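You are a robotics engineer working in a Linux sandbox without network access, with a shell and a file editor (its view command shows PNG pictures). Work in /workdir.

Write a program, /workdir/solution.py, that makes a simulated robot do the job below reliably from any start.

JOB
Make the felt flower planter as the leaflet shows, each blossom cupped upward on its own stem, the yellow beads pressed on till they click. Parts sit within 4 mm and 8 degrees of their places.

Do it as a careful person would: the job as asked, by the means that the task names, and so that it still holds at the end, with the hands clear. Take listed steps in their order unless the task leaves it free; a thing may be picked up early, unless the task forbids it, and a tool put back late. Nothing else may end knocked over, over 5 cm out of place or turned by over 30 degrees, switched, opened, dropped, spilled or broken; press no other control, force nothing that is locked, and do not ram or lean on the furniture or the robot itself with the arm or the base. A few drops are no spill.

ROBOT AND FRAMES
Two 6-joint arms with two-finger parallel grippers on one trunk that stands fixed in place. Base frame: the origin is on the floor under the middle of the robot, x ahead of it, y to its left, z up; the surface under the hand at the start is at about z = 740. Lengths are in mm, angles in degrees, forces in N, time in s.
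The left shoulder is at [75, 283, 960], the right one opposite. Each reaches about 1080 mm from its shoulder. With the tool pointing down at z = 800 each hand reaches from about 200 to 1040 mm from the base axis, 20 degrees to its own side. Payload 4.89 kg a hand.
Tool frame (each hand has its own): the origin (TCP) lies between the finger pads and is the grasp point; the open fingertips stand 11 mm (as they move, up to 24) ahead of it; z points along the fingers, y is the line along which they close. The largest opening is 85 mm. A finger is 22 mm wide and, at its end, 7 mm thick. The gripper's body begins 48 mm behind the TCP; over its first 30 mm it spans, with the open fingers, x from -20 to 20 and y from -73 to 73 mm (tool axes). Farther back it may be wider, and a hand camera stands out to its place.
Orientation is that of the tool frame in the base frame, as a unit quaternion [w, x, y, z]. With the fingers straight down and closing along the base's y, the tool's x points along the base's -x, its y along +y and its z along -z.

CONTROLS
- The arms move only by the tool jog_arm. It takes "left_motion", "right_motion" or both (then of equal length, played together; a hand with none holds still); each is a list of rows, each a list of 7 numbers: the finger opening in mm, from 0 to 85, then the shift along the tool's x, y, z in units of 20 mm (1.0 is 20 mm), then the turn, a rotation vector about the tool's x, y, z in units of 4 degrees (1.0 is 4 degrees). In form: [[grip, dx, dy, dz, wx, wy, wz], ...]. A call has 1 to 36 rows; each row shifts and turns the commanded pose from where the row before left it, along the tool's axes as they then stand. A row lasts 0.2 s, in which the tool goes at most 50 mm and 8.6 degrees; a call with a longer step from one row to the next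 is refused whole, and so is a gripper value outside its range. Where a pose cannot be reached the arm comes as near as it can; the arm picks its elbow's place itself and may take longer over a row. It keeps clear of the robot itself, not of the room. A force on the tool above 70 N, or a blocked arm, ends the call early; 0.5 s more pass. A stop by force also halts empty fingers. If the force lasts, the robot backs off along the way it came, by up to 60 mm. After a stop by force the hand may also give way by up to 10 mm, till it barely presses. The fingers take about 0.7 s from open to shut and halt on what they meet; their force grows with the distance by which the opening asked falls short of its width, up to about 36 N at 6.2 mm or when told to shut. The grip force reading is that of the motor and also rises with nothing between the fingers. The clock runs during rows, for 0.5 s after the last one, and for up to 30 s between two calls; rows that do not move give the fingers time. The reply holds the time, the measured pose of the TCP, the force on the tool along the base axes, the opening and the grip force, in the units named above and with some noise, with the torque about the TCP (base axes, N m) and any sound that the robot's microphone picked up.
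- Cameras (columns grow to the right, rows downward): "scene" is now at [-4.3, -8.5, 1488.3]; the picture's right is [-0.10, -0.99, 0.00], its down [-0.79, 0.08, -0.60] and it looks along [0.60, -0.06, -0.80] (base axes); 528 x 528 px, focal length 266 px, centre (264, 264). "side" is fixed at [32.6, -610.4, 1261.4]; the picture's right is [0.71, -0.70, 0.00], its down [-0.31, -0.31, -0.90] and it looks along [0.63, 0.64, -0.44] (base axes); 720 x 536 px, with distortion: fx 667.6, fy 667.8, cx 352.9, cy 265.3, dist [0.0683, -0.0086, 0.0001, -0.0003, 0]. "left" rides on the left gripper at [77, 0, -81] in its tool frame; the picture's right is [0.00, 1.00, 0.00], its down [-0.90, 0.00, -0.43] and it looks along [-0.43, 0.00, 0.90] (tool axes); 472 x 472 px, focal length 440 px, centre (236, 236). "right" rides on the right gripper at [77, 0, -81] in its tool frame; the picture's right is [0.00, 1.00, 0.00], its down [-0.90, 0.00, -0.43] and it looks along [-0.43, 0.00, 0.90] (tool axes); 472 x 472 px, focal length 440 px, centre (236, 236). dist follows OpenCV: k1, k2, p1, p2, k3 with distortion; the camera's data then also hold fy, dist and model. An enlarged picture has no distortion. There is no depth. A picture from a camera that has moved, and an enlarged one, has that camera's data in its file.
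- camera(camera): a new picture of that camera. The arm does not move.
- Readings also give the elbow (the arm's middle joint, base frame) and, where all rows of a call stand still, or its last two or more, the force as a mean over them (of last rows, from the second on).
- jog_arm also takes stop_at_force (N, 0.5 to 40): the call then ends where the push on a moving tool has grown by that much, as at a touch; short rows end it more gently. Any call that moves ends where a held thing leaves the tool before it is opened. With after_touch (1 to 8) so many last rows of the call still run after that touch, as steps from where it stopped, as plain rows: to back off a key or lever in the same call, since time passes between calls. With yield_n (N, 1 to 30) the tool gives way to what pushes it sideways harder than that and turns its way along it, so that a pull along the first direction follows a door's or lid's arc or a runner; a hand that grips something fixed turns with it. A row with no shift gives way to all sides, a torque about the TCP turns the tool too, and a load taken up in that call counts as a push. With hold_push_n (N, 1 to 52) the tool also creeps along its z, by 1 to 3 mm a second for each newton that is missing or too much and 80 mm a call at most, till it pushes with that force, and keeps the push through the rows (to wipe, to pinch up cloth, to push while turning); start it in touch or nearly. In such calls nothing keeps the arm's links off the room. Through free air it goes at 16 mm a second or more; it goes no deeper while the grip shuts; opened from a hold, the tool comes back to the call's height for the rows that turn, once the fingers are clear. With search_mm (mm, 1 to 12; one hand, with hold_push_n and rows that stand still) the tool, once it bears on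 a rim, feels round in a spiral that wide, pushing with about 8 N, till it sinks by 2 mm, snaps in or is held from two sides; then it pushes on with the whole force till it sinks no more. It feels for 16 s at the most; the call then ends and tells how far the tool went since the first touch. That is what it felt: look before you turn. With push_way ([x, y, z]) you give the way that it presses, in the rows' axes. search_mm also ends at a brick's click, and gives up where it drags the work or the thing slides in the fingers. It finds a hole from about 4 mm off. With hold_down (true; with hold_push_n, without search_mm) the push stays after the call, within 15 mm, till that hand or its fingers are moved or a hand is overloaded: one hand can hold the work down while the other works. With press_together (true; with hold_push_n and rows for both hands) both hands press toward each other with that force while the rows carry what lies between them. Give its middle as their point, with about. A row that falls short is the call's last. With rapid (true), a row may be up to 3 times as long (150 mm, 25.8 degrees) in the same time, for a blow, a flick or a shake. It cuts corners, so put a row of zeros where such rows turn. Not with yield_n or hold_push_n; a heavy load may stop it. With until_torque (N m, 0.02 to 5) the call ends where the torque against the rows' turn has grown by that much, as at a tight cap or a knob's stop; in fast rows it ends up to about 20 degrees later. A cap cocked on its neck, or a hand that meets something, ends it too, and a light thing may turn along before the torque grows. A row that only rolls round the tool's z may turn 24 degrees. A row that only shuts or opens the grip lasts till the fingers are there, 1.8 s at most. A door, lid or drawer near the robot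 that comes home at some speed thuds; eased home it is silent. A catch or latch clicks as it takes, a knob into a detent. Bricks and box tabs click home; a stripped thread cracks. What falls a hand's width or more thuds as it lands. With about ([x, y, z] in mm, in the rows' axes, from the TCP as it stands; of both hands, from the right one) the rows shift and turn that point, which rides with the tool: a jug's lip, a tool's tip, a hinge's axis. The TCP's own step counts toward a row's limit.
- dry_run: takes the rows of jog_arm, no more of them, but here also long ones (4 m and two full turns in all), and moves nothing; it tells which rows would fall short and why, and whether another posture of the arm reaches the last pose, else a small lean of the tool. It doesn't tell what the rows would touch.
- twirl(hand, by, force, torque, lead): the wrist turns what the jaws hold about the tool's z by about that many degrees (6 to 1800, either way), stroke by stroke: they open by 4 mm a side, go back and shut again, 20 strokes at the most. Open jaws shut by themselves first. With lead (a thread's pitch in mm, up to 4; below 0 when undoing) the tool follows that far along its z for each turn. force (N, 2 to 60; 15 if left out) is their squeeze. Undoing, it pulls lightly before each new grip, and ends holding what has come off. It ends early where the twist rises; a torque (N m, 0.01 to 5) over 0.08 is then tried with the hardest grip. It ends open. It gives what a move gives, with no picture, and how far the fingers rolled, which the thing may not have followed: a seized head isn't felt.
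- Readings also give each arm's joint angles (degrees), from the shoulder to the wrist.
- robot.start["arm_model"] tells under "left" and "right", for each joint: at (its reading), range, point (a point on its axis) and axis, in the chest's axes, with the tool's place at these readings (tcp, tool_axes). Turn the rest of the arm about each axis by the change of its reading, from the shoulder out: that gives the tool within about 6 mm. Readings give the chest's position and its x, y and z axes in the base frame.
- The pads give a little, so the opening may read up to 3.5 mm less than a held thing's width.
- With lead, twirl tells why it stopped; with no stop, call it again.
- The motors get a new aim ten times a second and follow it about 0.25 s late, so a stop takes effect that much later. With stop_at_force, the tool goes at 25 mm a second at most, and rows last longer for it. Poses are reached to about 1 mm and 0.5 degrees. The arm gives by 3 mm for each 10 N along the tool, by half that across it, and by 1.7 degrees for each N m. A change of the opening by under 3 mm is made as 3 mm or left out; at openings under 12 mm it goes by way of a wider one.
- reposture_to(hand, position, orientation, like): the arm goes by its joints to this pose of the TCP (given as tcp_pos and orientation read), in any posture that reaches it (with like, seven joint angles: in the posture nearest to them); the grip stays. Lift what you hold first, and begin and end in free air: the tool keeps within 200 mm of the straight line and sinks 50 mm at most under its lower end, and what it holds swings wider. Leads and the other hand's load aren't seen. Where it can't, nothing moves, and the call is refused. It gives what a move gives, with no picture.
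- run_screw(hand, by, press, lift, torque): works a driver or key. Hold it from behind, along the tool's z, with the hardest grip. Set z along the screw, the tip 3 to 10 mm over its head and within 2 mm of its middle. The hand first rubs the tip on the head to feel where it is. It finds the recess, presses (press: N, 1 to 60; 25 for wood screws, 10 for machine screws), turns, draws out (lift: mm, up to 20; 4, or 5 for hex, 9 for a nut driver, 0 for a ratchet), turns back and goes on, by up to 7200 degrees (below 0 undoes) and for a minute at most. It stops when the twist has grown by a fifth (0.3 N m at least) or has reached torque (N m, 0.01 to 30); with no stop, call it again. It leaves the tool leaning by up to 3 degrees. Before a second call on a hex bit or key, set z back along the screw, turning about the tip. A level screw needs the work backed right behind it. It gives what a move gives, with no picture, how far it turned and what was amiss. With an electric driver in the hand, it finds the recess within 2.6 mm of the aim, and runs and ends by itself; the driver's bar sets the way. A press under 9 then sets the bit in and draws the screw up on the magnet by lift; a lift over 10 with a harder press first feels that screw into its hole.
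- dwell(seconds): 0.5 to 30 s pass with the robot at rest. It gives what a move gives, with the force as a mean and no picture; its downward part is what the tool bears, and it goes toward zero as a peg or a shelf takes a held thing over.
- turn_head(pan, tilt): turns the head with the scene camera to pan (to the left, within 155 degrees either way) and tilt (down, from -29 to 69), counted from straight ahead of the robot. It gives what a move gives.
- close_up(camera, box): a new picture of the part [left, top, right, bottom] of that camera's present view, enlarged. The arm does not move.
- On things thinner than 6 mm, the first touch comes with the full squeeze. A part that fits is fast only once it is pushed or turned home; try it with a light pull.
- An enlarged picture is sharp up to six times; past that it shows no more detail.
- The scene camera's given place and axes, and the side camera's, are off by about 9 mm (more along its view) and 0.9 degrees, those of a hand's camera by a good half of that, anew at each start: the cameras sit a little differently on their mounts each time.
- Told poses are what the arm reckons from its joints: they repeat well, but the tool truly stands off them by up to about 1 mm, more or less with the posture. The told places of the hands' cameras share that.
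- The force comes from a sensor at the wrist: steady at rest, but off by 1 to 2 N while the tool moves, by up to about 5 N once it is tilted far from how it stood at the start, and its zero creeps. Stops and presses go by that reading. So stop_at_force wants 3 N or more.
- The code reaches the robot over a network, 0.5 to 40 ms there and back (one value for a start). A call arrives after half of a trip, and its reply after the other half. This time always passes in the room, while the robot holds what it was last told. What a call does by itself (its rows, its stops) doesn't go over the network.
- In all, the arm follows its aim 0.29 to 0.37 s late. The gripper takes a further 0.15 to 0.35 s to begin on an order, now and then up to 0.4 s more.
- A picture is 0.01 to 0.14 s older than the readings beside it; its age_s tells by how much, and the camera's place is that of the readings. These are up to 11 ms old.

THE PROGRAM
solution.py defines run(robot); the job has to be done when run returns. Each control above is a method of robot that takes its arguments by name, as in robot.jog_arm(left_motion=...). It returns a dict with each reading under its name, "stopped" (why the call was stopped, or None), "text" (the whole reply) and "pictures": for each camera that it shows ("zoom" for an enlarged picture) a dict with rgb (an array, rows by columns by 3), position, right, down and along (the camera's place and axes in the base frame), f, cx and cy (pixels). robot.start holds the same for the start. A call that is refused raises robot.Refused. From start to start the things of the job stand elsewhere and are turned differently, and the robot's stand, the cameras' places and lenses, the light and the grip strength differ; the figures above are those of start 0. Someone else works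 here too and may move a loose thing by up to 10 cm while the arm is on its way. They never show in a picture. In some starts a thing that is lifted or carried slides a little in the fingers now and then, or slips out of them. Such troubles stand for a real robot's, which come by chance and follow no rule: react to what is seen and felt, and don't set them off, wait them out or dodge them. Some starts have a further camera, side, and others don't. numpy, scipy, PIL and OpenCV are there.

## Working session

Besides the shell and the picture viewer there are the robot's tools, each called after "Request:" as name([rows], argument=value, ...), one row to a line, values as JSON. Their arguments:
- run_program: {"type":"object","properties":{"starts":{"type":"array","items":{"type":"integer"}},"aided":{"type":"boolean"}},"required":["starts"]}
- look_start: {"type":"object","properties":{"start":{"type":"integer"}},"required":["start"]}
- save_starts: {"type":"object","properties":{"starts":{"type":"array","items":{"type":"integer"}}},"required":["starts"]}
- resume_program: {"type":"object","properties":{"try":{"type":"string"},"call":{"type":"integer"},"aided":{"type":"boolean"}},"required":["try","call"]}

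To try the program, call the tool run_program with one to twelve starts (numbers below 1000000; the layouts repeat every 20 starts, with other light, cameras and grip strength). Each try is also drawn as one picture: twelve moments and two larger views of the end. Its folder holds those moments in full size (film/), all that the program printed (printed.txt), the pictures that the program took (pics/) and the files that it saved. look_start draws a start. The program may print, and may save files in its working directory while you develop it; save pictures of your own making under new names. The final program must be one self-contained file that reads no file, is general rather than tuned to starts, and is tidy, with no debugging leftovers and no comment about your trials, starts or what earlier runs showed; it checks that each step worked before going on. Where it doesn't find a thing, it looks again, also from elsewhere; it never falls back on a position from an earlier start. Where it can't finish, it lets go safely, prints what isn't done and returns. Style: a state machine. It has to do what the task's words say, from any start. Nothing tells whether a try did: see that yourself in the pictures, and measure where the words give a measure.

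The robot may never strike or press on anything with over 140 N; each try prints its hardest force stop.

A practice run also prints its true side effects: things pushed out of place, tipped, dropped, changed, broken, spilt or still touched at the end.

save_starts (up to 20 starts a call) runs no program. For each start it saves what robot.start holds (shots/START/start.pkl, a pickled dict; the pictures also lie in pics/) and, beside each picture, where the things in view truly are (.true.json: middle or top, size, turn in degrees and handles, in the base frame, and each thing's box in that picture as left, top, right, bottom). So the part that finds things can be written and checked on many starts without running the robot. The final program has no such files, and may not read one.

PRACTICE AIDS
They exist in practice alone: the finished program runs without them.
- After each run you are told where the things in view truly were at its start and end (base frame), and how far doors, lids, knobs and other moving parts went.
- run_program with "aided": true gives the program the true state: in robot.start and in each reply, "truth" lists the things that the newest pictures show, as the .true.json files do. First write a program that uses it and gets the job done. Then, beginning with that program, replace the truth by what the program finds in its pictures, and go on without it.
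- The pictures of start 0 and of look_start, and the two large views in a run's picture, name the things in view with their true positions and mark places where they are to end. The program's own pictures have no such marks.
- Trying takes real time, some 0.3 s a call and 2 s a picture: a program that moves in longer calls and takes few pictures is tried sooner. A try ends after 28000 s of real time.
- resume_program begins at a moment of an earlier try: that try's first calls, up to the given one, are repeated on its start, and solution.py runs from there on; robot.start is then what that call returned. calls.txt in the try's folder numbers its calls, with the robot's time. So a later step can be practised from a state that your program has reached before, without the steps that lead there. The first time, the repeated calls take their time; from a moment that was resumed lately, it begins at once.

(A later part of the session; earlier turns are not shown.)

```bash
cd /workdir; cat src/e_arm.py
```

```text
# ---------------------------------------------------------------------------------------------
# The arms
# ---------------------------------------------------------------------------------------------

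DOWN = turn(Y * 180)
CAMERA_MOUNT = shift(77, 0, -81.7) @ turn(Y * -25.5) @ turn(Z * 90)
PARKING = np.array([420.0, 540.0, 1000.0])
ROW_SHIFT, ROW_TURN, ROWS_A_CALL = 20.0, 4.0, 36


class Trouble(Exception):
    """A step didn't work out and has to be tried afresh."""


def tool_pose(at, yaw=0.0, tilt=0.0):
    """The tool pointing down; tilt turns it about the closing line, raising the camera's side."""
    return pose(at) @ turn(Z * yaw) @ DOWN @ turn(Y * tilt)


def yaw_of(tool):
    return heading(tool @ DOWN)


def raised(frame, by):
    return shift(z=by) @ frame


def hovering(tool, back, up):
    """The tool raised and drawn back from its camera's side, so that the camera sees where it was."""
    return pose(Z * up - back * unit(tool[:3, 0] * (1, 1, 0))) @ tool


def aimed(mount, point, distance, yaw, tilt):
    """The tool pose that has the point in the middle of the hand camera's picture."""
    tool = tool_pose((0, 0, 0), yaw, tilt)
    return pose(point - carry(tool @ mount, Z * distance)) @ tool


def alike(a, b):
    step = inverse(a) @ b
    return length(place(step)) < 45 and length(rotation_vector(step)) < 10


def between(a, b, step):
    """Tool poses from a (left out) to b. The yaw never passes through a half turn."""
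    ends = [np.r_[place(tool), rotation_vector(swing(-Z, tool[:3, 2])), yaw_of(tool)] for tool in (a, b)]
    way = ends[1] - ends[0]
    count = int(np.ceil(max(length(way[:3]) / step, (length(way[3:6]) + abs(way[6])) / 8.0, 1e-6)))
    points = (ends[0] + way * k / count for k in range(1, count + 1))
    return [pose(point[:3]) @ turn(point[3:6]) @ turn(Z * point[6]) @ DOWN for point in points]


def tip_reach(opening):
    """How far the fingertips stand ahead of the tool's origin; they swing forward as they shut."""
    return float(np.sqrt(57.5 ** 2 - (opening / 2 - 5.5) ** 2)) - 33.4


def finger_boxes(opening):
    """The pads, the fingers' backs and the knuckles, as boxes in the tool's frame."""
    inner, tip = opening / 2, tip_reach(opening)
    one = np.array([((-11, inner, tip - 40), (11, inner + 7.5, tip)),
                    ((-11, inner + 7, tip - 40), (11, inner + 15, tip - 5)),
                    ((-15, inner + 2, tip - 68), (15, inner + 35, tip - 38))])
    return np.concatenate([one, np.sort(one * (1, -1, 1), axis=1)])


def hand_boxes(opening):
    """The fingers, the gripper's body, its socket, the camera and the wrist."""
    half = min(73.0, opening / 2 + 58)
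    return np.concatenate([finger_boxes(opening),
                           [((-20, -half, -90), (20, half, -44)), ((-40, -40, -150), (40, 40, -78)),
                            ((-56, -20, -135), (-30, 20, -80)), ((40, -18, -130), (104, 18, -79)),
                            ((-45, -45, -200), (45, 45, -142))]])


class Linkage:
    """An arm's joints, for telling beforehand which poses it reaches."""

    MOVING = [0, 1, 3, 4, 5, 6]

    def __init__(self, model, chest):
        self.points = carry(chest, np.array(model['point'])[self.MOVING])
        self.axes = np.array(model['axis'])[self.MOVING] @ chest[:3, :3].T
        self.rest = np.array(model['at'])[self.MOVING]
        self.limits = np.array(model['range'], float)[self.MOVING] + (3, -3)
        # The elbow and the wrist stay short of where the arm is stretched out or would meet itself.
        self.limits[2], self.limits[3, 1], self.limits[4] = (16, 155), 232, (12, 150)
        self.tool = chest @ pose(model['tcp'], np.array(model['tool_axes']).T)

    def forward(self, angles):
        moved, points, axes = np.eye(4), [], []
        for point, axis, angle in zip(self.points, self.axes, angles - self.rest):
            points.append(carry(moved, point))
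            axes.append(moved[:3, :3] @ axis)
            link = turn(axis * angle)
            link[:3, 3] = point - link[:3, :3] @ point
            moved = moved @ link
        return moved @ self.tool, np.array(points), np.array(axes)

    def solve(self, tool):
        """The joint angles and the joints' places for a tool pose, or None out of reach."""
        angles = self.rest.copy()
        angles[5] += self.axes[5, 2] * (yaw_of(tool) - yaw_of(self.tool))
        for _ in range(25):
            now, points, axes = self.forward(angles)
            miss = np.r_[place(tool) - place(now), 300 * np.radians(rotation_vector(tool @ inverse(now)))]
            if length(miss) < 1:
                inside = np.all((angles > self.limits[:, 0]) & (angles < self.limits[:, 1]))
                return (angles, points) if inside else None
            slopes = np.c_[np.cross(axes, place(now) - points), 300 * axes].T
            step = np.degrees(np.linalg.solve(slopes.T @ slopes + 100 * np.eye(6), slopes.T @ miss))
            angles += step / max(1.0, np.abs(step).max() / 25)
        return None


class Arm:
    """One arm with its gripper and camera. Its poses are in the frame that both arms share."""

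    def __init__(self, robot, name):
        self.robot, self.name, self.reply = robot, name, robot.start
        chest = pose(self.reply['chest position'], np.array(self.reply['chest axes']).T)
        self.linkage = Linkage(self.reply['arm_model'][name], chest)
        self.parking = tool_pose(PARKING * (1, 1 if name == 'left' else -1, 1))
        self.bias, self.mount, self.calibrated = np.eye(4), CAMERA_MOUNT, False
        picture = self.reply['pictures'][name]
        self.cast = light_cast(picture['rgb'])
        self.whole = View(picture, np.eye(4), self.cast)
        self.grip = float(np.clip(self.opening, 0, 85))
        self.aim = self.tool
        self.load, self.hold, self.width = None, None, None
        self.clicked = False
        self.unreached = []

    @property
    def tool(self):
        w, x, y, z = self.reply[self.name + '_orientation']
        return self.bias @ pose(self.reply[self.name + '_tcp_pos'], Rotation.from_quat([x, y, z, w]).as_matrix())

    @property
    def opening(self):
        return self.reply[self.name + '_opening']

    @property
    def squeezing(self):
        """Whether something keeps the fingers from the opening asked."""
        return self.reply[self.name + '_finger_force'] > 2 and self.opening > self.grip + 1.2

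    @property
    def gap(self):
        """The room between the pads: the held part's width, else the opening asked."""
        return self.width if self.load else self.grip

    def jog(self, rows, **options):
        self.reply = self.robot.jog_arm(**{self.name + '_motion': [list(map(float, row)) for row in rows]}, **options)
        sounds = self.reply['text'].partition('heard:')[2].partition('\n')[0]
        self.clicked |= 'snap' in sounds or 'click' in sounds
        return self.reply['stopped']

    def follow(self, poses, touch=None):
        """Goes through the poses, one a row. With touch (N), tells whether a touch ended the move."""
        steps = [inverse(a) @ b for a, b in zip([self.aim] + poses, poses)]
        rows = [(self.grip, *place(step) / ROW_SHIFT, *rotation_vector(step) / ROW_TURN) for step in steps]
        for first in range(0, len(rows), ROWS_A_CALL):
            stopped = self.jog(rows[first:first + ROWS_A_CALL], **({'stop_at_force': touch} if touch else {}))
            if stopped:
                self.aim = self.tool
                if touch and 'as much as was asked' in stopped:
                    return True
                raise Trouble(f'the {self.name} arm was stopped: {stopped}')
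        # The arm moves in steps of about a millimetre, so its aim lies within half a step unless it is held back.
        lag = inverse(self.tool) @ poses[-1]
        slack = pose(np.clip(0.7 * place(lag), -0.5, 0.5)) @ turn(np.clip(0.7 * rotation_vector(lag), -0.2, 0.2))
        pressed = length(self.reply[self.name + '_force']) > 9
        self.aim = poses[-1] if pressed else self.tool @ slack
        if length(place(lag)) > 5 + 0.012 * sum(length(place(step)) for step in steps):
            if not pressed:
                self.unreached.append(poses[-1])
            raise Trouble(f'the {self.name} arm fell short of its aim')
        return False

    def move(self, target, step=40.0, touch=None):
        return self.follow(between(self.aim, target, step), touch)

    def settle(self, target, point=(0, 0, 0)):
        """Corrects the last move till the tool's point stands over where the target puts it."""
        for _ in range(3):
            miss = (carry(target, point) - carry(self.tool, point)) * (1, 1, 0)
            if np.abs(self.tool[:3, :2].T @ miss).max() < 0.6:
                break
            self.aim = self.tool
            self.follow([pose(miss) @ self.tool] * 2)

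    def press(self, forces, target):
        """Presses along the tool, keeping over the target, with one force after another till something clicks."""
        still, leaning = (self.grip, 0, 0, 0, 0, 0, 0), np.zeros(3)
        for force in forces:
            if not self.clicked:
                aside = place(inverse(self.tool) @ target) * (1, 1, 0)
                self.jog([(self.grip, *aside / ROW_SHIFT, 0, 0, 0)] + [still] * 4, hold_push_n=force)
                leaning += aside
        # The arm has given under the force, so its aim lies deeper than it stands.
        self.jog([(self.grip, *(-leaning - Z * 25) / 5 / ROW_SHIFT, 0, 0, 0)] * 5)
        self.aim = self.tool

        self.grip = float(np.clip(opening, 0, 85))
        if self.jog([(self.grip, 0, 0, 0, 0, 0, 0)]):
            self.aim = self.tool

    def look(self, points=None, margin=6.0):
        """A picture from the hand's camera, enlarged round the points if there are any."""
        frame = self.tool @ self.mount
        if points is None:
            return View(self.robot.camera(camera=self.name)['pictures'][self.name], frame, self.cast)
        self.whole.frame = frame
        box = self.whole.box(points, margin)
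        return View(self.robot.close_up(camera=self.name, box=box)['pictures']['zoom'], frame, self.cast)

    def hiders(self):
        """What of the hand and its load stands between the camera and the table."""
        fingers = [carry(self.tool, corners(*box)) for box in finger_boxes(self.gap)]
        load = [carry(self.tool @ self.hold, piece) for piece in self.load.shape.pieces] if self.load else []
        return fingers + load

    def fingertips(self):
        """Points on the fingers' ends."""
        across, along = np.add(self.gap / 2, (1, 7)), np.linspace(-10, 10, 3)
        return carry(self.tool, list(itertools.product(along, np.r_[across, -across], [tip_reach(self.gap)])))

    def finger_fronts(self):
        """The fingers' sides toward the camera, which hide some of a held part."""
        fronts = [corners((high[0] - 1, *low[1:]), high) for low, high in finger_boxes(self.gap)]
        return [carry(self.tool, front) for front in fronts]
```

```bash
cd /workdir; cat src/f_planning.py
```

```text
# ---------------------------------------------------------------------------------------------
# Room to move
# ---------------------------------------------------------------------------------------------

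WRIST_RADIUS, HANDS_APART = 62.0, 260.0
HOLDER_POINTS = np.vstack([ring(radius, z, 8) + spot for spot in HOLDERS['large'] + HOLDERS['small']
                           for radius, z in ((6, -5), (6, 0), (2, 4), (2, 8))]
                          + [ring(2, z, 4) + spot for spot in BEAD_PEGS for z in (3, 7)])


def box_gap(points, boxes, weights=(1, 1, 1)):
    """The least distance between the points and the boxes; below zero inside one."""
    gaps = np.maximum(boxes[:, 0] - points[:, None], points[:, None] - boxes[:, 1]) * weights
    return float((np.linalg.norm(gaps.clip(0), axis=2) + gaps.max(2).clip(max=0)).min(initial=np.inf))


@lru_cache(maxsize=None)
def hand_model(opening):
    """The hand's boxes and points on them."""
    boxes = hand_boxes(opening)
    return boxes, np.array([point for box in boxes for point in itertools.product(*np.linspace(*box, 3).T)])


class Room:
    """Tells how much room a hand and its load have among the fixtures, the leaflet and some points."""

    def __init__(self, kit, points, leaflet_foot):
        self.to_kit, self.leaflet_foot = inverse(kit), leaflet_foot
        self.points = np.vstack([carry(kit, HOLDER_POINTS), *points])
        self.tree = cKDTree(self.points)
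        self.reached = {}

    def from_fixtures(self, points):
        """Heights are known better than places, so a gap beneath the points counts for more."""
        local = carry(self.to_kit, points)
        height, slope = local[:, 2] - TABLE_TOP, np.radians(LEAFLET_SLOPE)
        before_leaflet = (self.leaflet_foot - local[:, 0]) * np.cos(slope) + height * np.sin(slope)
        return min(box_gap(local, FIXTURES, (1, 1, 2.5)), np.maximum(before_leaflet, height - LEAFLET_HEIGHT).min())

    def for_points(self, points):
        return min(self.tree.query(points)[0].min(), self.from_fixtures(points))

    def beside(self, points):
        """How far the points of a lying part are from what rises beside it."""
        local = carry(self.to_kit, points)
        walls = FIXTURES[FIXTURES[:, 1, 2] > local[:, 2].min() + 4]
        return min(self.tree.query(points)[0].min(), box_gap(local, walls))

    def for_hand(self, tool, opening):
        boxes, points = hand_model(round(opening))
        near = self.points[self.tree.query_ball_point(carry(tool, (0, 0, -70)), 150)]
        return min(box_gap(carry(inverse(tool), near), boxes), self.from_fixtures(carry(tool, points)))

    def for_arm(self, arm, tool):
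        room = self.for_hand(tool, max(arm.gap, arm.grip))
        if arm.load:
            load = carry(tool @ arm.hold, arm.load.shape.points)
            room = min(room, self.for_points(np.vstack([load, load - Z * SLIDES[arm.load.kind]])))
        return room

    def reaches(self, arm, tool):
        """Whether the arm reaches the pose with its wrist clear, and away from the parked hand."""
        solution = arm.linkage.solve(inverse(arm.bias) @ tool)
        if solution is None or any(alike(tool, other) for other in arm.unreached):
            return False
        wrist = solution[1][3:]
        from_parked = np.vstack([wrist, place(tool)])[:, :2] - place(arm.parking)[:2] * (1, -1)
        if np.linalg.norm(from_parked, axis=1).min() < HANDS_APART:
            return False
        skin = (wrist[:, None] + WRIST_RADIUS * np.r_[np.eye(3), -np.eye(3)]).reshape(-1, 3)
        return self.tree.query(wrist)[0].min() > WRIST_RADIUS and self.from_fixtures(skin) > 0

    def reaches_down(self, arm, tool):
        """Whether the arm reaches the pose and can come down to it from above and behind."""
        key = arm.name, tool.tobytes()
        if key not in self.reached:
            self.reached[key] = all(self.reaches(arm, hovering(tool, *way)) for way in ((30, 130), (0, 130), (0, 0)))
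        return self.reached[key]

    def route(self, arm, target):
        """Tool poses up, across and down to the target, as low as is safe."""
        start = arm.aim
        ends = min(self.for_arm(arm, start), self.for_arm(arm, target))
        ways = [(start, target, min(ends - 0.5, 14.0))] if ends > 5 else []
        for level in max(start[2, 3], target[2, 3]) + np.arange(0, 260, 15):
            ways.append((raised(start, level - start[2, 3]), raised(target, level - target[2, 3]), 14.0))
        for first, last, needed in ways:
            if (all(self.for_arm(arm, tool) >= needed for tool in [first] + between(first, last, 12))
                    and all(self.reaches(arm, tool) for tool in between(first, last, 80)[::-2])):
                legs = [between(a, b, 40) + [b] for a, b in ((start, first), (first, last), (last, target))
                        if not np.allclose(a, b, atol=1e-3)]
                return sum(legs, []) or [target]
        raise Trouble(f'the {arm.name} arm has no clear way')


# ---------------------------------------------------------------------------------------------
# Grasps
# ---------------------------------------------------------------------------------------------

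PICK_TILTS = (0, -14, 14, -28, 28, -40, 42, 52, 62)
PUT_TILTS = (-48, -38, -28, -14, 0, 14, 28, 42, 52, 62, 68)
# Where on a pad a part may be held: how far behind its tip, and how far from its middle line.
PAD_SPOTS = ([(depth, 0) for depth in (8, 5.5, 3.3, 1.3)]
             + [(depth, side * aside) for depth, aside in ((6, 5), (3.3, 6.5), (2.2, 8.5), (1, 9.8)) for side in (-1, 1)])


@dataclass
class Move:
    """A way to take a part: the frames it may be taken in and put down in, and how the fingers hold it.

    hold is the part's pose in the tool's frame, and width what lies between the pads.
    """

    sources: list
    goals: Iterable
    hold: np.ndarray
    width: float
    cost: float = 0.0
    home: bool = True

    @property
    def open(self):
        return max(self.width + 12, 20.0)

    @property
    def release(self):
        return max(self.width + 7, 16.0)


@dataclass
class Plan:
    """Which arm makes which move, from where to where."""

    arm: Arm
    move: Move
    source: np.ndarray
    goal: np.ndarray
    cost: float

    @property
    def pick(self):
        return self.source @ inverse(self.move.hold)


def gripping(at_pads, width, depth, aside):
    """The tool pose that has the point at_pads so far behind the fingertips and off the pads' middle line."""
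    return at_pads @ shift(-aside, 0, depth - tip_reach(width))


def spun(frame, period):
    """The frames that a part of this period can't be told from."""
    return [frame @ turn(Z * spin) for spin in np.arange(0, 360, period or 15)]


def moves_upright(part, home):
    """The ways to take an upright part along its axis to its place."""
    def move(width, height, depth, spin=0.0, off_axis=0.0, aside=0.0, tilt=0.0, cost=0.0):
        tool = gripping(tool_pose(turn(Z * spin)[:3, 1] * off_axis + Z * height, spin, tilt), width, depth, aside)
        return Move(spun(part.frame, part.period), spun(home, part.period), inverse(tool), width, cost + abs(tilt) / 5)

    if part.kind == 'leaf':
        return [move(4, 48, 10, spin=90)]
    if part.kind == 'stem':
        return [move(16, part.shape.top - PIN - 6, 14, tilt=tilt) for tilt in (0, 14, 26)]
    if part.kind == 'bead':
        return [move(2 * BEAD_RADIUS, BEAD_HEIGHT / 2, 3, aside=aside, cost=abs(aside) / 2) for aside in (0, -6, 6)]
    # One pad meets one petal of a blossom and the other meets two.
    middle, radius = PETALS[part.kind][:2]
    one, two = middle + radius, middle * np.cos(np.radians(36)) + radius
    height = 2.0 if part.kind == 'large' else 4.6
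    return [move(one + two, height + higher, 0, spin, side * (one - two) / 2, cost=3 * higher)
            for higher in (0, 3.5) for spin, side in ((0, -1), (180, 1))]


def grip_lines(part):
    """Where else the pads can meet the part: a point and a direction in its frame, the width there and a cost."""
    up = part.frame[2, :3]
    across = ring(1, count=24)[:12] @ part.frame[:3, :3]
    if abs(up[2]) < 0.98:
        across = [carry(turn(Z * roll), unit(np.cross(Z, up))) for roll in (0, -26, 26)]
    if part.kind == 'leaf':
        return ([(Z * 45, Y, 24.5, 0), (Z * 48, X, 4, 0)]
                + [(Z * z, way, width, cost) for z, width, cost in ((19, 12, 3), (7, 6, 6)) for way in across])
    if part.kind == 'stem':
        seat = part.shape.top - PIN
        return [(Z * z, way, width, cost) for z, width, cost in ((seat - 6, 16, 0), (seat - 38, 8, 0.5), (25, 8, 3))
                for way in across]
    if part.kind == 'bead':
        return [(part.shape.middle, way, 2 * BEAD_RADIUS, 0) for way in across] + [(part.shape.middle, Z, BEAD_HEIGHT, 3)]
    # Across the two petals that flank a third.
    middle, radius, curve, rise = PETALS[part.kind]
    along, half = middle * np.cos(np.radians(72)), middle * np.sin(np.radians(72)) + radius
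    height = rise + curve * (along ** 2 + half ** 2) + 0.5
    return [(carry(petal, (along, 0, height)), petal[:3, 1], 2 * half, 0) for petal in spun(turn(Z * -90), 72)]


def holds(part, room):
    """The ways in which the fingers have room to take the part as it lies, as moves that have no goal yet."""
    found = []
    for (point, way, width, cost), side, tilt in itertools.product(grip_lines(part), (1, -1), PICK_TILTS):
        way = side * part.frame[:3, :3] @ way
        if abs(way[2]) > 0.65:
            continue
        # Felt that is taken by its rim may lie a little aslant between level fingers.
        if width > 20 and abs(way[2]) < 0.3:
            width, way = width * length(way[:2]), unit(way * (1, 1, 0))
        down = unit(np.cross(way, np.cross(way, Z)))
        at_pads = pose(carry(part.frame, point), np.c_[np.cross(way, down), way, down]) @ turn(Y * tilt)
        for depth, aside in PAD_SPOTS:
            tool = gripping(at_pads, width, depth, aside)
            move = Move([part.frame], [], inverse(tool) @ part.frame, width,
                        cost + 7 / min(depth, 11 - abs(aside)) + abs(tilt) / 60 + 4 * abs(way[2]))
            if (room.for_hand(tool, width) > 1 and any(rate_stands(room, move.sources, move.hold, move.open))
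                    and box_gap(carry(move.hold, part.shape.points), hand_model(round(width + 4))[0]) > 0):
                found.append(move)
    return found


def moves_tilted(part, moves, home):
    """Those of the holds that take a leaf or a stem to its hole with its foot in the camera's sight."""
    return [replace(move, goals=spun(home, part.period), cost=move.cost + 6 * move.hold[0, 2] ** 2)
            for move in moves if move.hold[0, 2] < 0.1 and move.hold[2, 2] < -0.6]


def moves_aside(part, moves, spots):
    """The ways to put the part down on a spare spot: a leaf or a stem lying flat, anything else upright."""
    def goals(frame):
        # What doesn't stand has its axis along the board's edge, which leaves room for a leaning hand.
        yaws = np.arange(0, 360, 30) if lean(frame) < 30 else np.array([-90, 90]) - bearing(frame[:3, 2])
        return (spot @ turn(Z * yaw) @ frame for spot in spots for yaw in yaws)

    def laid(move, tilt):
        tool = tool_pose((0, 0, 0), 0, tilt)
        frame = tool @ move.hold
        lowest = carry(frame, part.shape.points)[:, 2].min()
        fall = max(lowest - carry(tool, hand_model(round(move.width))[1])[:, 2].min() + 0.6, 0)
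        frame = pose((*-carry(frame, part.shape.middle)[:2], fall - lowest)) @ frame
        amiss = abs(lean(frame) - 90) if part.pegged else lean(frame)
        # Short of standing on its rim, a blossom topples onto its foot.
        cost = amiss / 15 + 15 * (amiss > 90) + 0.8 * max(amiss - 80, 0) if part.blossom else amiss / 4
        cost += move.cost + abs(tilt) / 60 + fall * (0.3 if part.blossom else 1.5)
        return replace(move, goals=goals(frame), cost=cost, home=False)

    return [best for move in moves
            for best in sorted((laid(move, tilt) for tilt in PUT_TILTS), key=lambda each: each.cost)[:2]]


def rate_stands(room, frames, hold, opening):
    """The frames at which the hand has room to come down on the part, each with its tool pose and a cost."""
    for frame in frames:
        tool = frame @ inverse(hold)
        if tool[2, 2] < -0.3 and abs(yaw_of(tool)) < 166:
            gap = room.for_hand(tool, opening)
            if gap > 1:
                gap = min(gap, *(room.for_hand(raised(tool, by), opening) for by in (12, 25, 45, 70, 100)))
            if gap > 1:
                yield frame, tool, 12 / min(gap, 10) + max(abs(yaw_of(tool)) - 110, 0) / 30


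class Planner:
    """Chooses among moves. The first arm is preferred; variety adds chance to the costs, for trying another way."""

    def __init__(self, arms, pick_room, put_room, variety=0.0):
        self.arms, self.pick_room, self.put_room, self.variety = arms, pick_room, put_room, variety

    def chance(self):
        return RANDOM.uniform(0, self.variety)

    def plan(self, move):
        """The cheapest way for an arm to make the move, or None."""
        picks = list(rate_stands(self.pick_room, move.sources, move.hold, move.open))
        if not any(self.pick_room.reaches_down(arm, pick) for _, pick, _ in picks for arm in self.arms):
            return None
        puts, options = rate_stands(self.put_room, move.goals, move.hold, move.release), []
        for (source, pick, pick_cost), (goal, put, put_cost) in itertools.product(picks, puts):
            cost = move.cost + pick_cost + put_cost + abs(yaw_of(put) - yaw_of(pick)) / 120
            for rank, arm in enumerate(self.arms):
                way = length(place(pick) - place(arm.parking)) / 400 + abs(yaw_of(pick) - yaw_of(arm.aim)) / 240
                options.append((Plan(arm, move, source, goal, cost + way + 0.4 * rank + self.chance()), pick, put))
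        return next((plan for plan, pick, put in sorted(options, key=lambda option: option[0].cost)
                     if self.pick_room.reaches_down(plan.arm, pick) and self.put_room.reaches_down(plan.arm, put)), None)

    def best(self, moves):
        """The best of the first few moves that can be made, cheapest first, or None."""
        plans = map(self.plan, sorted(moves, key=lambda move: move.cost + self.chance()))
        return min(itertools.islice(filter(None, plans), 6), key=lambda plan: plan.cost + self.chance(), default=None)


# ---------------------------------------------------------------------------------------------
# Pushing a part out of a tight spot
# ---------------------------------------------------------------------------------------------

# The tool's yaw against the stroke, and its tilt: a fingertip pushes with its back, or pokes with its edge.
PUSH_STANCES = ([(side, tilt) for tilt in (0, 15, -15, 30, -30) for side in (90, -90)]
                + [(0, -30), (0, -45), (0, -60), (180, 30), (180, 50), (180, 70)])


def room_to_grip(part, stroke, room):
    """The most room that open, upright fingers would have at the part after this shift."""
    lines = [(carry(part.frame, point) + stroke, part.frame[:3, :3] @ way, width)
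             for point, way, width, _ in grip_lines(part)]
    return max((room.for_hand(gripping(tool_pose(point + Z * 4, bearing(way) + side), width, 0, 0), width + 12)
                for point, way, width in lines if abs(way[2]) < 0.3 for side in (90, -90)), default=0.0)


def clearing_shifts(part, room, variety):
    """The directions and lengths that are free to a lying part, those first that leave most room to grip it."""
    points, axis = part.points(), unit(part.frame[:3, 2] * (1, 1, 0))
    lengthwise = [axis, -axis] if part.pegged else []
    tightest, rated = min(room.beside(points), 4) - 1.5, []
    for way in lengthwise + list(ring(1, count=16)):
        # A long part goes straight only when it is pushed from one end.
        cost = 3 * length(np.cross(way, axis)) * bool(lengthwise) + RANDOM.uniform(0, variety)
        for size in itertools.takewhile(lambda size: room.beside(points + way * size) > tightest, range(6, 200, 6)):
            grip = np.clip(room_to_grip(part, way * size, room), -4, 8)
            rated.append((cost + abs(size - 40) / 40 - grip, tuple(way), size))
    return [entry[1:] for entry in sorted(rated)]


def stands_behind(part, way):
    """Tool poses in which the shut fingertips stand just behind the part, and just over what that lies on."""
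    def gap(tool):
        return box_gap(carry(inverse(tool), points), fingers)

    points, fingers, on_hand = part.points(), finger_boxes(0), hand_model(0)[1]
    for (side, tilt), aside in itertools.product(PUSH_STANCES, (0, 4, -4, 8, -8)):
        tool = tool_pose(part.middle() + np.cross(Z, way) * aside, bearing(way) + side, tilt)
        tool = gripping(tool, 0, 0, -6 * np.sign(tilt))
        tool = raised(tool, points[:, 2].min() + 1.2 - carry(tool, on_hand[on_hand[:, 2] > 0])[:, 2].min())
        while gap(tool) < 3:
            tool = pose(-3 * way) @ tool
        if abs(yaw_of(tool)) < 166 and gap(pose(12 * way) @ tool) < -1.5:
            yield tool


def plan_push(arms, part, room, variety):
    """An arm and its tool poses for a push: over the start, at the start, at the end and over that. Or None."""
    def clear(*poses):
        return all(room.for_hand(tool, 0) > 1.5 for a, b in zip(poses, poses[1:]) for tool in between(b, a, 10) + [b])

    def withdrawn(tool):
        return tool @ shift(z=-60)

    @lru_cache(maxsize=None)
    def starts(way):
        return [tool for tool in stands_behind(part, np.array(way))
                if clear(raised(withdrawn(tool), 90), withdrawn(tool), tool)]

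    for way, size in clearing_shifts(part, room, variety):
        for start in starts(way):
            end = pose(np.multiply(way, size + 5)) @ start
            path = withdrawn(start), start, end, pose(np.multiply(way, -5)) @ withdrawn(end)
            if clear(end, start) and clear(end, path[-1], raised(path[-1], 90)):
                for arm in arms:
                    if all(room.reaches_down(arm, tool) for tool in path):
                        return arm, path
    return None
```

```bash
cd /workdir; sed -n 1,330p src/g_job.py
```

```text
# ---------------------------------------------------------------------------------------------
# The job, as a state machine
# ---------------------------------------------------------------------------------------------

TRIES = 14
TOUCH = 4.0
LOOK_HEIGHT = 55.0
# By how much the opening asked falls short of a part's width; a leaf gives most.
SQUEEZE = {'leaf': 8.5, 'stem': 5.5, 'large': 5.5, 'small': 5.5, 'bead': 5.5}
PRESS_FORCES = (16, 24, 32, 42, 52)
# Fingers that hold a small blossom or a bead would bear on the cup below before the part is home.
LEFT_SHORT = {'small': 2.5, 'bead': 6.0}
# How far back from its hole or pin, and how far above it, a part is held for aiming.
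HOVER = {'leaf': (12, 31), 'stem': (12, 25), 'large': (28, 30), 'small': (22, 26), 'bead': (12, 18)}
# Where to try next, along the tool's x and y, after a part has missed its hole or pin.
NUDGES = ((0, 0), (0, 0), (-1.5, 0), (1.5, 0), (0, 1.5), (0, -1.5))

# A stance is the tool's (yaw, tilt). Of a group of them, the first that is clear and within reach is taken.
# Calibration: where along the planter the camera is aimed, from how far, and in which stances.
CALIBRATION_VIEWS = ((0, 300, ((0, 0), (0, -12), (0, 12))),
                     (-50, 190, ((85, 0), (85, -12), (85, 12), (85, 24))),
                     (-70, 190, ((0, 25), (40, 25), (-40, 25), (0, 12), (0, 0))),
                     (70, 190, ((0, -22), (-40, -22), (40, -22), (0, -12))),
                     (50, 190, ((-85, 0), (-85, -12), (-85, 12), (-85, 24))))
SURVEY_STANCES = (((0, 10), (0, 0), (0, -12), (0, 20)), ((90, 15), (-90, 15), (60, 0), (-60, 0)))
SIDE_STANCES = (((75, 0), (55, 0), (100, 10)), ((-75, 0), (-55, 0), (-100, 10)),
                ((0, -5), (0, 8), (0, -15)), ((0, 45), (0, 32), (150, 5), (-150, 5)))
# Middles of the survey pictures and spots for setting things down, in the kit's frame.
SURVEY = ((60, -220), (60, 30), (40, -450), (-140, -220), (40, 260), (-140, 30), (-140, -450), (-140, 260), (40, 480))
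SPARE_SPOTS = [(x, y) for x in (-135, -180) for y in range(-280, 281, 40)]


class State(Enum):
    FIND_KIT = auto()
    CALIBRATE = auto()
    CHOOSE = auto()
    SEARCH = auto()
    LOCATE = auto()
    PUSH = auto()
    PICK = auto()
    SET_DOWN = auto()
    LOWER = auto()
    AIM = auto()
    FEEL = auto()
    INSERT = auto()
    PRESS = auto()
    VERIFY = auto()
    RECOVER = auto()
    FINISH = auto()
    END = auto()


class Job:
    """Each state is the method of its name, which returns the next state."""

    def __init__(self, robot):
        self.robot = robot
        self.arms = [Arm(robot, 'right'), Arm(robot, 'left')]
        self.parts = parts_in_order()
        self.kit = self.part = self.plan = self.entry = None
        self.leaflet_foot = LEAFLET_FEET[0]
        self.tries = Counter()      # for each part, how often it had to be tried afresh or set aside
        self.misses = 0             # how often aiming or fitting has failed in the present grip
        self.felt = []              # where the fingertips met something unforeseen

    def run(self):
        state = State.FIND_KIT
        while state is not State.END:
            try:
                state = getattr(self, state.name.lower())()
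            except (Trouble, self.robot.Refused) as trouble:
                print(f'{self.part or "kit"}: {trouble}')
                self.tries[self.part] += 1
                state = State.RECOVER if self.tries[self.part] < 2 * TRIES else State.END
        missing = [str(part) for part in self.parts if not part.done]
        print('Not done: ' + ', '.join(missing) if missing else 'The planter is finished.')

    # Moving and measuring ---------------------------------------------------------------------

    @property
    def arm(self):
        """The arm at work; the other one is parked."""
        return self.arms[0]

    def placed(self, *but):
        """The parts whose places are known and that aren't in the hand."""
        return [part for part in self.parts if part.frame is not None and part.rests != 'hand' and part not in but]

    def room(self, *without):
        return Room(self.kit, [part.points() for part in self.placed(*without)] + self.felt, self.leaflet_foot)

    def go(self, arm, target):
        if arm is not self.arm:
            self.arm.follow(self.room().route(self.arm, self.arm.parking))
            self.arms.reverse()
        arm.follow(self.room().route(arm, target))

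    def face(self, point, distance, stances, arms=None):
        """Points a hand's camera at the point, from farther off if need be. Tells whether that could be done."""
        room = self.room()
        arms = arms or sorted(self.arms, key=lambda arm: length(point - place(arm.parking)) - 250 * (arm is self.arm))
        for farther, arm, (yaw, tilt) in itertools.product((0, 60, 120), arms, stances):
            tool = aimed(arm.mount, point, distance + farther, yaw, tilt)
            if room.for_arm(arm, tool) > 15 and room.reaches(arm, tool):
                self.go(arm, tool)
                return True
        return False

    def hiders(self, view, part, middle):
        """The hand, its load and what stands between the camera and the part's middle."""
        pieces = [piece for other in self.placed(part) for piece in other.pieces()]
        tops = [carry(self.kit, corners((*low[:2], high[2]), high)) for low, high in FIXTURES[:3]]
        return (self.arm.hiders() + [top for top in tops if top[0, 2] > middle[2]]
                + [piece for piece in pieces if view.depth(piece.mean(0)) < view.depth(middle) - 10])

    def measure(self, part, prior, spread, pivot=None, reach=4.0):
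        """Looks at a part that isn't in the hand and fits its pose."""
        shape = part.seen_shape()
        view = self.arm.look(carry(prior, shape.points), margin=reach + 3)
        hiders = self.hiders(view, part, carry(prior, shape.middle))
        return fit_shape([(view, hiders)], shape, prior, spread, pivot, reach=reach)

    def home(self, part, like=None):
        """The part's frame in its place, of its look-alike turns the one nearest to that of like."""
        home = self.kit @ part.goal
        if like is None:
            return home
        spin = heading(like) - heading(home)
        return home @ turn(Z * (spin - wrap(spin, part.period) if part.period else spin))

    def off_home(self, part):
        """How far the part is from its place: the larger shift of its two ends, and the turn."""
        home, ends = self.home(part, part.frame), np.outer((0, part.shape.top), Z)
        shifts = np.linalg.norm(carry(part.frame, ends) - carry(home, ends), axis=1)
        return shifts.max(), length(rotation_vector(inverse(home) @ part.frame))

    def let_go(self):
        arm = self.arm
        arm.load.frame, arm.load = arm.tool @ arm.hold, None
        arm.set_grip(self.plan.move.release)

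    # Getting ready ----------------------------------------------------------------------------

    def find_kit(self):
        for arm in self.arms:
            arm.move(arm.parking)
        for pan, tilt in ((0, 50), (25, 55), (-25, 55), (0, 35)):
            self.robot.turn_head(pan=pan, tilt=tilt)
            picture = self.robot.camera(camera='scene')['pictures']['scene']
            view = View(picture, told_frame(picture), light_cast(picture['rgb']))
            kit = match_kit(view, np.array([620.0, 0.0, 783.0]), (300, 400), 4)
            if kit is not None:
                box = view.box(carry(kit, corners((-90, -340, BOARD_TOP), (170, 340, 100))), 10)
                picture = self.robot.close_up(camera='scene', box=box)['pictures']['zoom']
                view = View(picture, told_frame(picture), view.cast)
                self.kit = match_kit(view, place(kit), (40, 40), 2)
            if self.kit is not None:
                sort_holders(view, self.kit, self.parts)
                return State.CALIBRATE
        raise Trouble('the head camera does not see it')

    def shoot_holes(self, arm, view, kit):
        """Close pictures of the pairs of holes that the view shows, as (tool pose, view, eyelets) shots."""
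        fingers, shots = view.cover(arm.hiders()), []
        for column in range(4):
            rims = {number: carry(kit, ring(8) + HOLES[number]) for number in (column, column + 4)}
            pixels = {number: view.project(rim) for number, rim in rims.items()}
            numbers = [number for number, rim in pixels.items()
                       if view.shows(rim).all() and not view.lookup(fingers, rim).any()]
            if numbers:
                close = arm.look(np.vstack([rims[number] for number in numbers]))
                shots.append((arm.tool, close, eyelet_pixels(close, kit, numbers)))
        return shots

    def calibrate(self):
        """Finds how a hand's camera sits, and where the planter stands, from several views of the holes."""
        arm = next(arm for arm in self.arms if not arm.calibrated)
        kit, series = self.kit, []
        for y, distance, stances in CALIBRATION_VIEWS:
            if self.face(carry(kit, Y * y), distance, stances, [arm]):
                view = arm.look()
                matched = match_holes(view, kit, 25 if series else 50)
                if matched is not None:
                    kit = kit if series else matched
                    series.append(self.shoot_holes(arm, view, matched))
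        if sum(sum(len(eyelets) for _, _, eyelets in shots) > 1 for shots in series) < 4:
            raise Trouble(f'the {arm.name} camera does not see the holes well')
        mount, kit, error = solve_mount(sum(series, []), arm.mount, kit)
        if error > 0.8:
            raise Trouble(f'the views of the {arm.name} camera do not agree')
        arm.mount, arm.calibrated = mount, True
        if all(each.calibrated for each in self.arms):
            arm.bias = self.kit @ inverse(kit)
            arm.aim = arm.bias @ arm.aim
            return State.CHOOSE
        for part in self.placed():
            part.frame = kit @ inverse(self.kit) @ part.frame
        self.kit = kit
        return State.CALIBRATE

    # Finding a part ---------------------------------------------------------------------------

    def waiting(self):
        """The parts still to be fitted, without those that are given up and those that belong on top of them."""
        left = [part for part in self.parts if not part.done]
        given_up = [part for part in left if self.tries[part] > TRIES]
        return [part for part in left if not any(other is part or other.bears(part) for other in given_up)]

    def choose(self):
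        """A part whose place isn't known or that has fallen on fitted ones, else the leaflet's next.

        Beads that the flowers would shut in are set aside before the stems go in.
        """
        waiting = self.waiting()
        if not waiting:
            return State.FINISH
        lost = (part for part in waiting if part.frame is None)
        fallen = (part for part in waiting if part.frame is not None and part.rests == 'loose'
                  and any(other.rests == 'fitted' and other.gap_to(part) < 8 for other in self.parts))
        awkward = (part for part in waiting
                   if waiting[0].kind != 'leaf' and part.kind == 'bead' and not self.handy(part))
        part = self.part = next(itertools.chain(lost, fallen, awkward, waiting))
        if part.frame is None:
            return State.SEARCH
        if part.rests != 'fitted':
            return State.LOCATE
        self.face(part.middle(), 200, sum(SIDE_STANCES[2::-1], ()))
        return State.PRESS if part.kind == 'bead' and not part.clicked else State.VERIFY

    def handy(self, bead):
        """Whether the bead stands upright where it can be picked once the flowers are up."""
        if bead.rests == 'fitted':
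            return True
        flowers = [carry(self.home(part), part.shape.points) for part in self.parts]
        room = Room(self.kit, flowers + [part.points() for part in self.placed(bead)], LEAFLET_FEET[0])
        move = moves_upright(bead, self.home(bead))[0]
        stands = rate_stands(room, move.sources, move.hold, move.open + 4)
        return lean(bead.frame) < 10 and any(room.reaches_down(arm, tool) for _, tool, _ in stands for arm in self.arms)

    def search(self):
        """Looks where the part was last seen, then over the table, nearest first."""
        part = self.part
        alike = [other for other in self.parts if other.kind == 'bead'] if part.kind == 'bead' else [part]
        lost = [other for other in alike if other.frame is None]
        middles = [carry(self.kit, (x, y, BOARD_TOP)) for x, y in SURVEY]
        if part.last_seen is not None:
            last = np.r_[part.last_seen[:2], middles[0][2]]
            middles = sorted(middles + [last], key=lambda middle: length(middle - last))
        for stances, middle in itertools.product(SURVEY_STANCES, middles):
            for arm in self.arms:
                arm.grip = 85.0
            if self.face(middle, 380, stances):
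                sightings = sightings_in(self.arm.look(), self.kit, part, self.placed(), self.arm.hiders())
                for first in sorted(sightings, key=lambda each: length(each.spot - middle))[:len(lost) + 2]:
                    if lost and self.examine(lost[0], first):
                        self.found(lost.pop(0))
            if not lost:
                break
        if part.frame is None:
            raise Trouble('it is nowhere to be seen')
        return State.CHOOSE

    def found(self, part):
        """Tells from where a part was found whether it is in its place, or in some other hole, after all."""
        shift_off, turn_off = self.off_home(part)
        if shift_off < 7 and turn_off < 12:
            part.rests = 'fitted'
            part.done = part.clicked if part.kind == 'bead' else shift_off < 3.5 and turn_off < 6
        elif part.pegged and in_hole(self.kit, part.frame):
            part.rests = 'holder'

    def sight(self, part, points, first):
        """The patch in a picture of the points that shows the same thing as the first sighting, or None."""
        view = self.arm.look(points, margin=0.7 * part.shape.size + 14)

        def mismatch(sighting):
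            middle = crossing(first, sighting)
            height = middle[2] - first.spot[2]
            return first.misses(middle) + 0.01 * height if -20 < height < 200 else np.inf

        best = min(sightings_in(view, self.kit, part, self.placed(), self.arm.hiders()), key=mismatch, default=None)
        if best is None or mismatch(best) > 3 + 0.15 * part.shape.size:
            return None
        best.hiders = self.hiders(view, part, crossing(first, best))
        return best

    def examine(self, part, first):
        """Finds the pose of what a distant sighting shows, from several sides. Tells whether it is the part."""
        points, sightings = first.over_spot((0, 50, 150)), []
        near, far = sorted(SIDE_STANCES[:2], key=lambda stances: abs(stances[0][0] - yaw_of(self.arm.aim)))
        if self.tries[part] % 4 > 1:
            near, far = far, near
        for stances in (near, SIDE_STANCES[2], far, SIDE_STANCES[3]):
            if len(sightings) == (1 if part.kind == 'bead' else 3):
                break
            if not self.face(np.median(points, axis=0), 240, stances):
                continue
            seen = self.sight(part, points, first)
            if seen and len(points) > 1 and angle_between(seen.ray, first.ray) > 12:
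                points = crossing(first, seen)[None]
                seen = self.sight(part, points, first)
            if seen and len(points) == 1:
                sightings.append(seen)
        if part.kind == 'bead' and sightings:
            middle = sightings[0].over_spot([points[0, 2] - sightings[0].spot[2]])[0]
            part.frame = self.bead_pose(part, sightings[0], middle)
        elif len(sightings) > 1:
            fit = fit_loose(sightings, self.kit, part)
            if fit.share > (0.35 if in_hole(self.kit, fit.frame) else 0.48):
                part.frame = settled(self.kit, part, fit.frame)
        return part.frame is not None

    def bead_pose(self, bead, sighting, middle):
        """Fits the bead and looks at one of its ends to tell which has the hole."""
        fit = fit_bead(sighting, self.kit, bead, middle)
        if not fit.good:
            return None
        frame, along = hole_down(sighting.view, fit.frame), wrap(bearing(fit.frame[:3, 2]), 180)
        for yaw in (along, np.clip(wrap(along + 180), -150, 150)):
            if frame is None and self.face(middle, 190, ((yaw, -12), (yaw, -4))):
                view = self.arm.look(middle[None], margin=16)
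                sights = [(view, self.hiders(view, bead, middle))]
                again = fit_shape(sights, bead.shape, fit.frame, (3, 3, 0.1, 2, 2, 8), reach=6)
                frame = hole_down(view, again.frame) if again.good else None
        return frame

    # Taking a part ----------------------------------------------------------------------------

    def spare_spots(self, part):
        """Free spots before the board; all but a bead go farther from its edge."""
```

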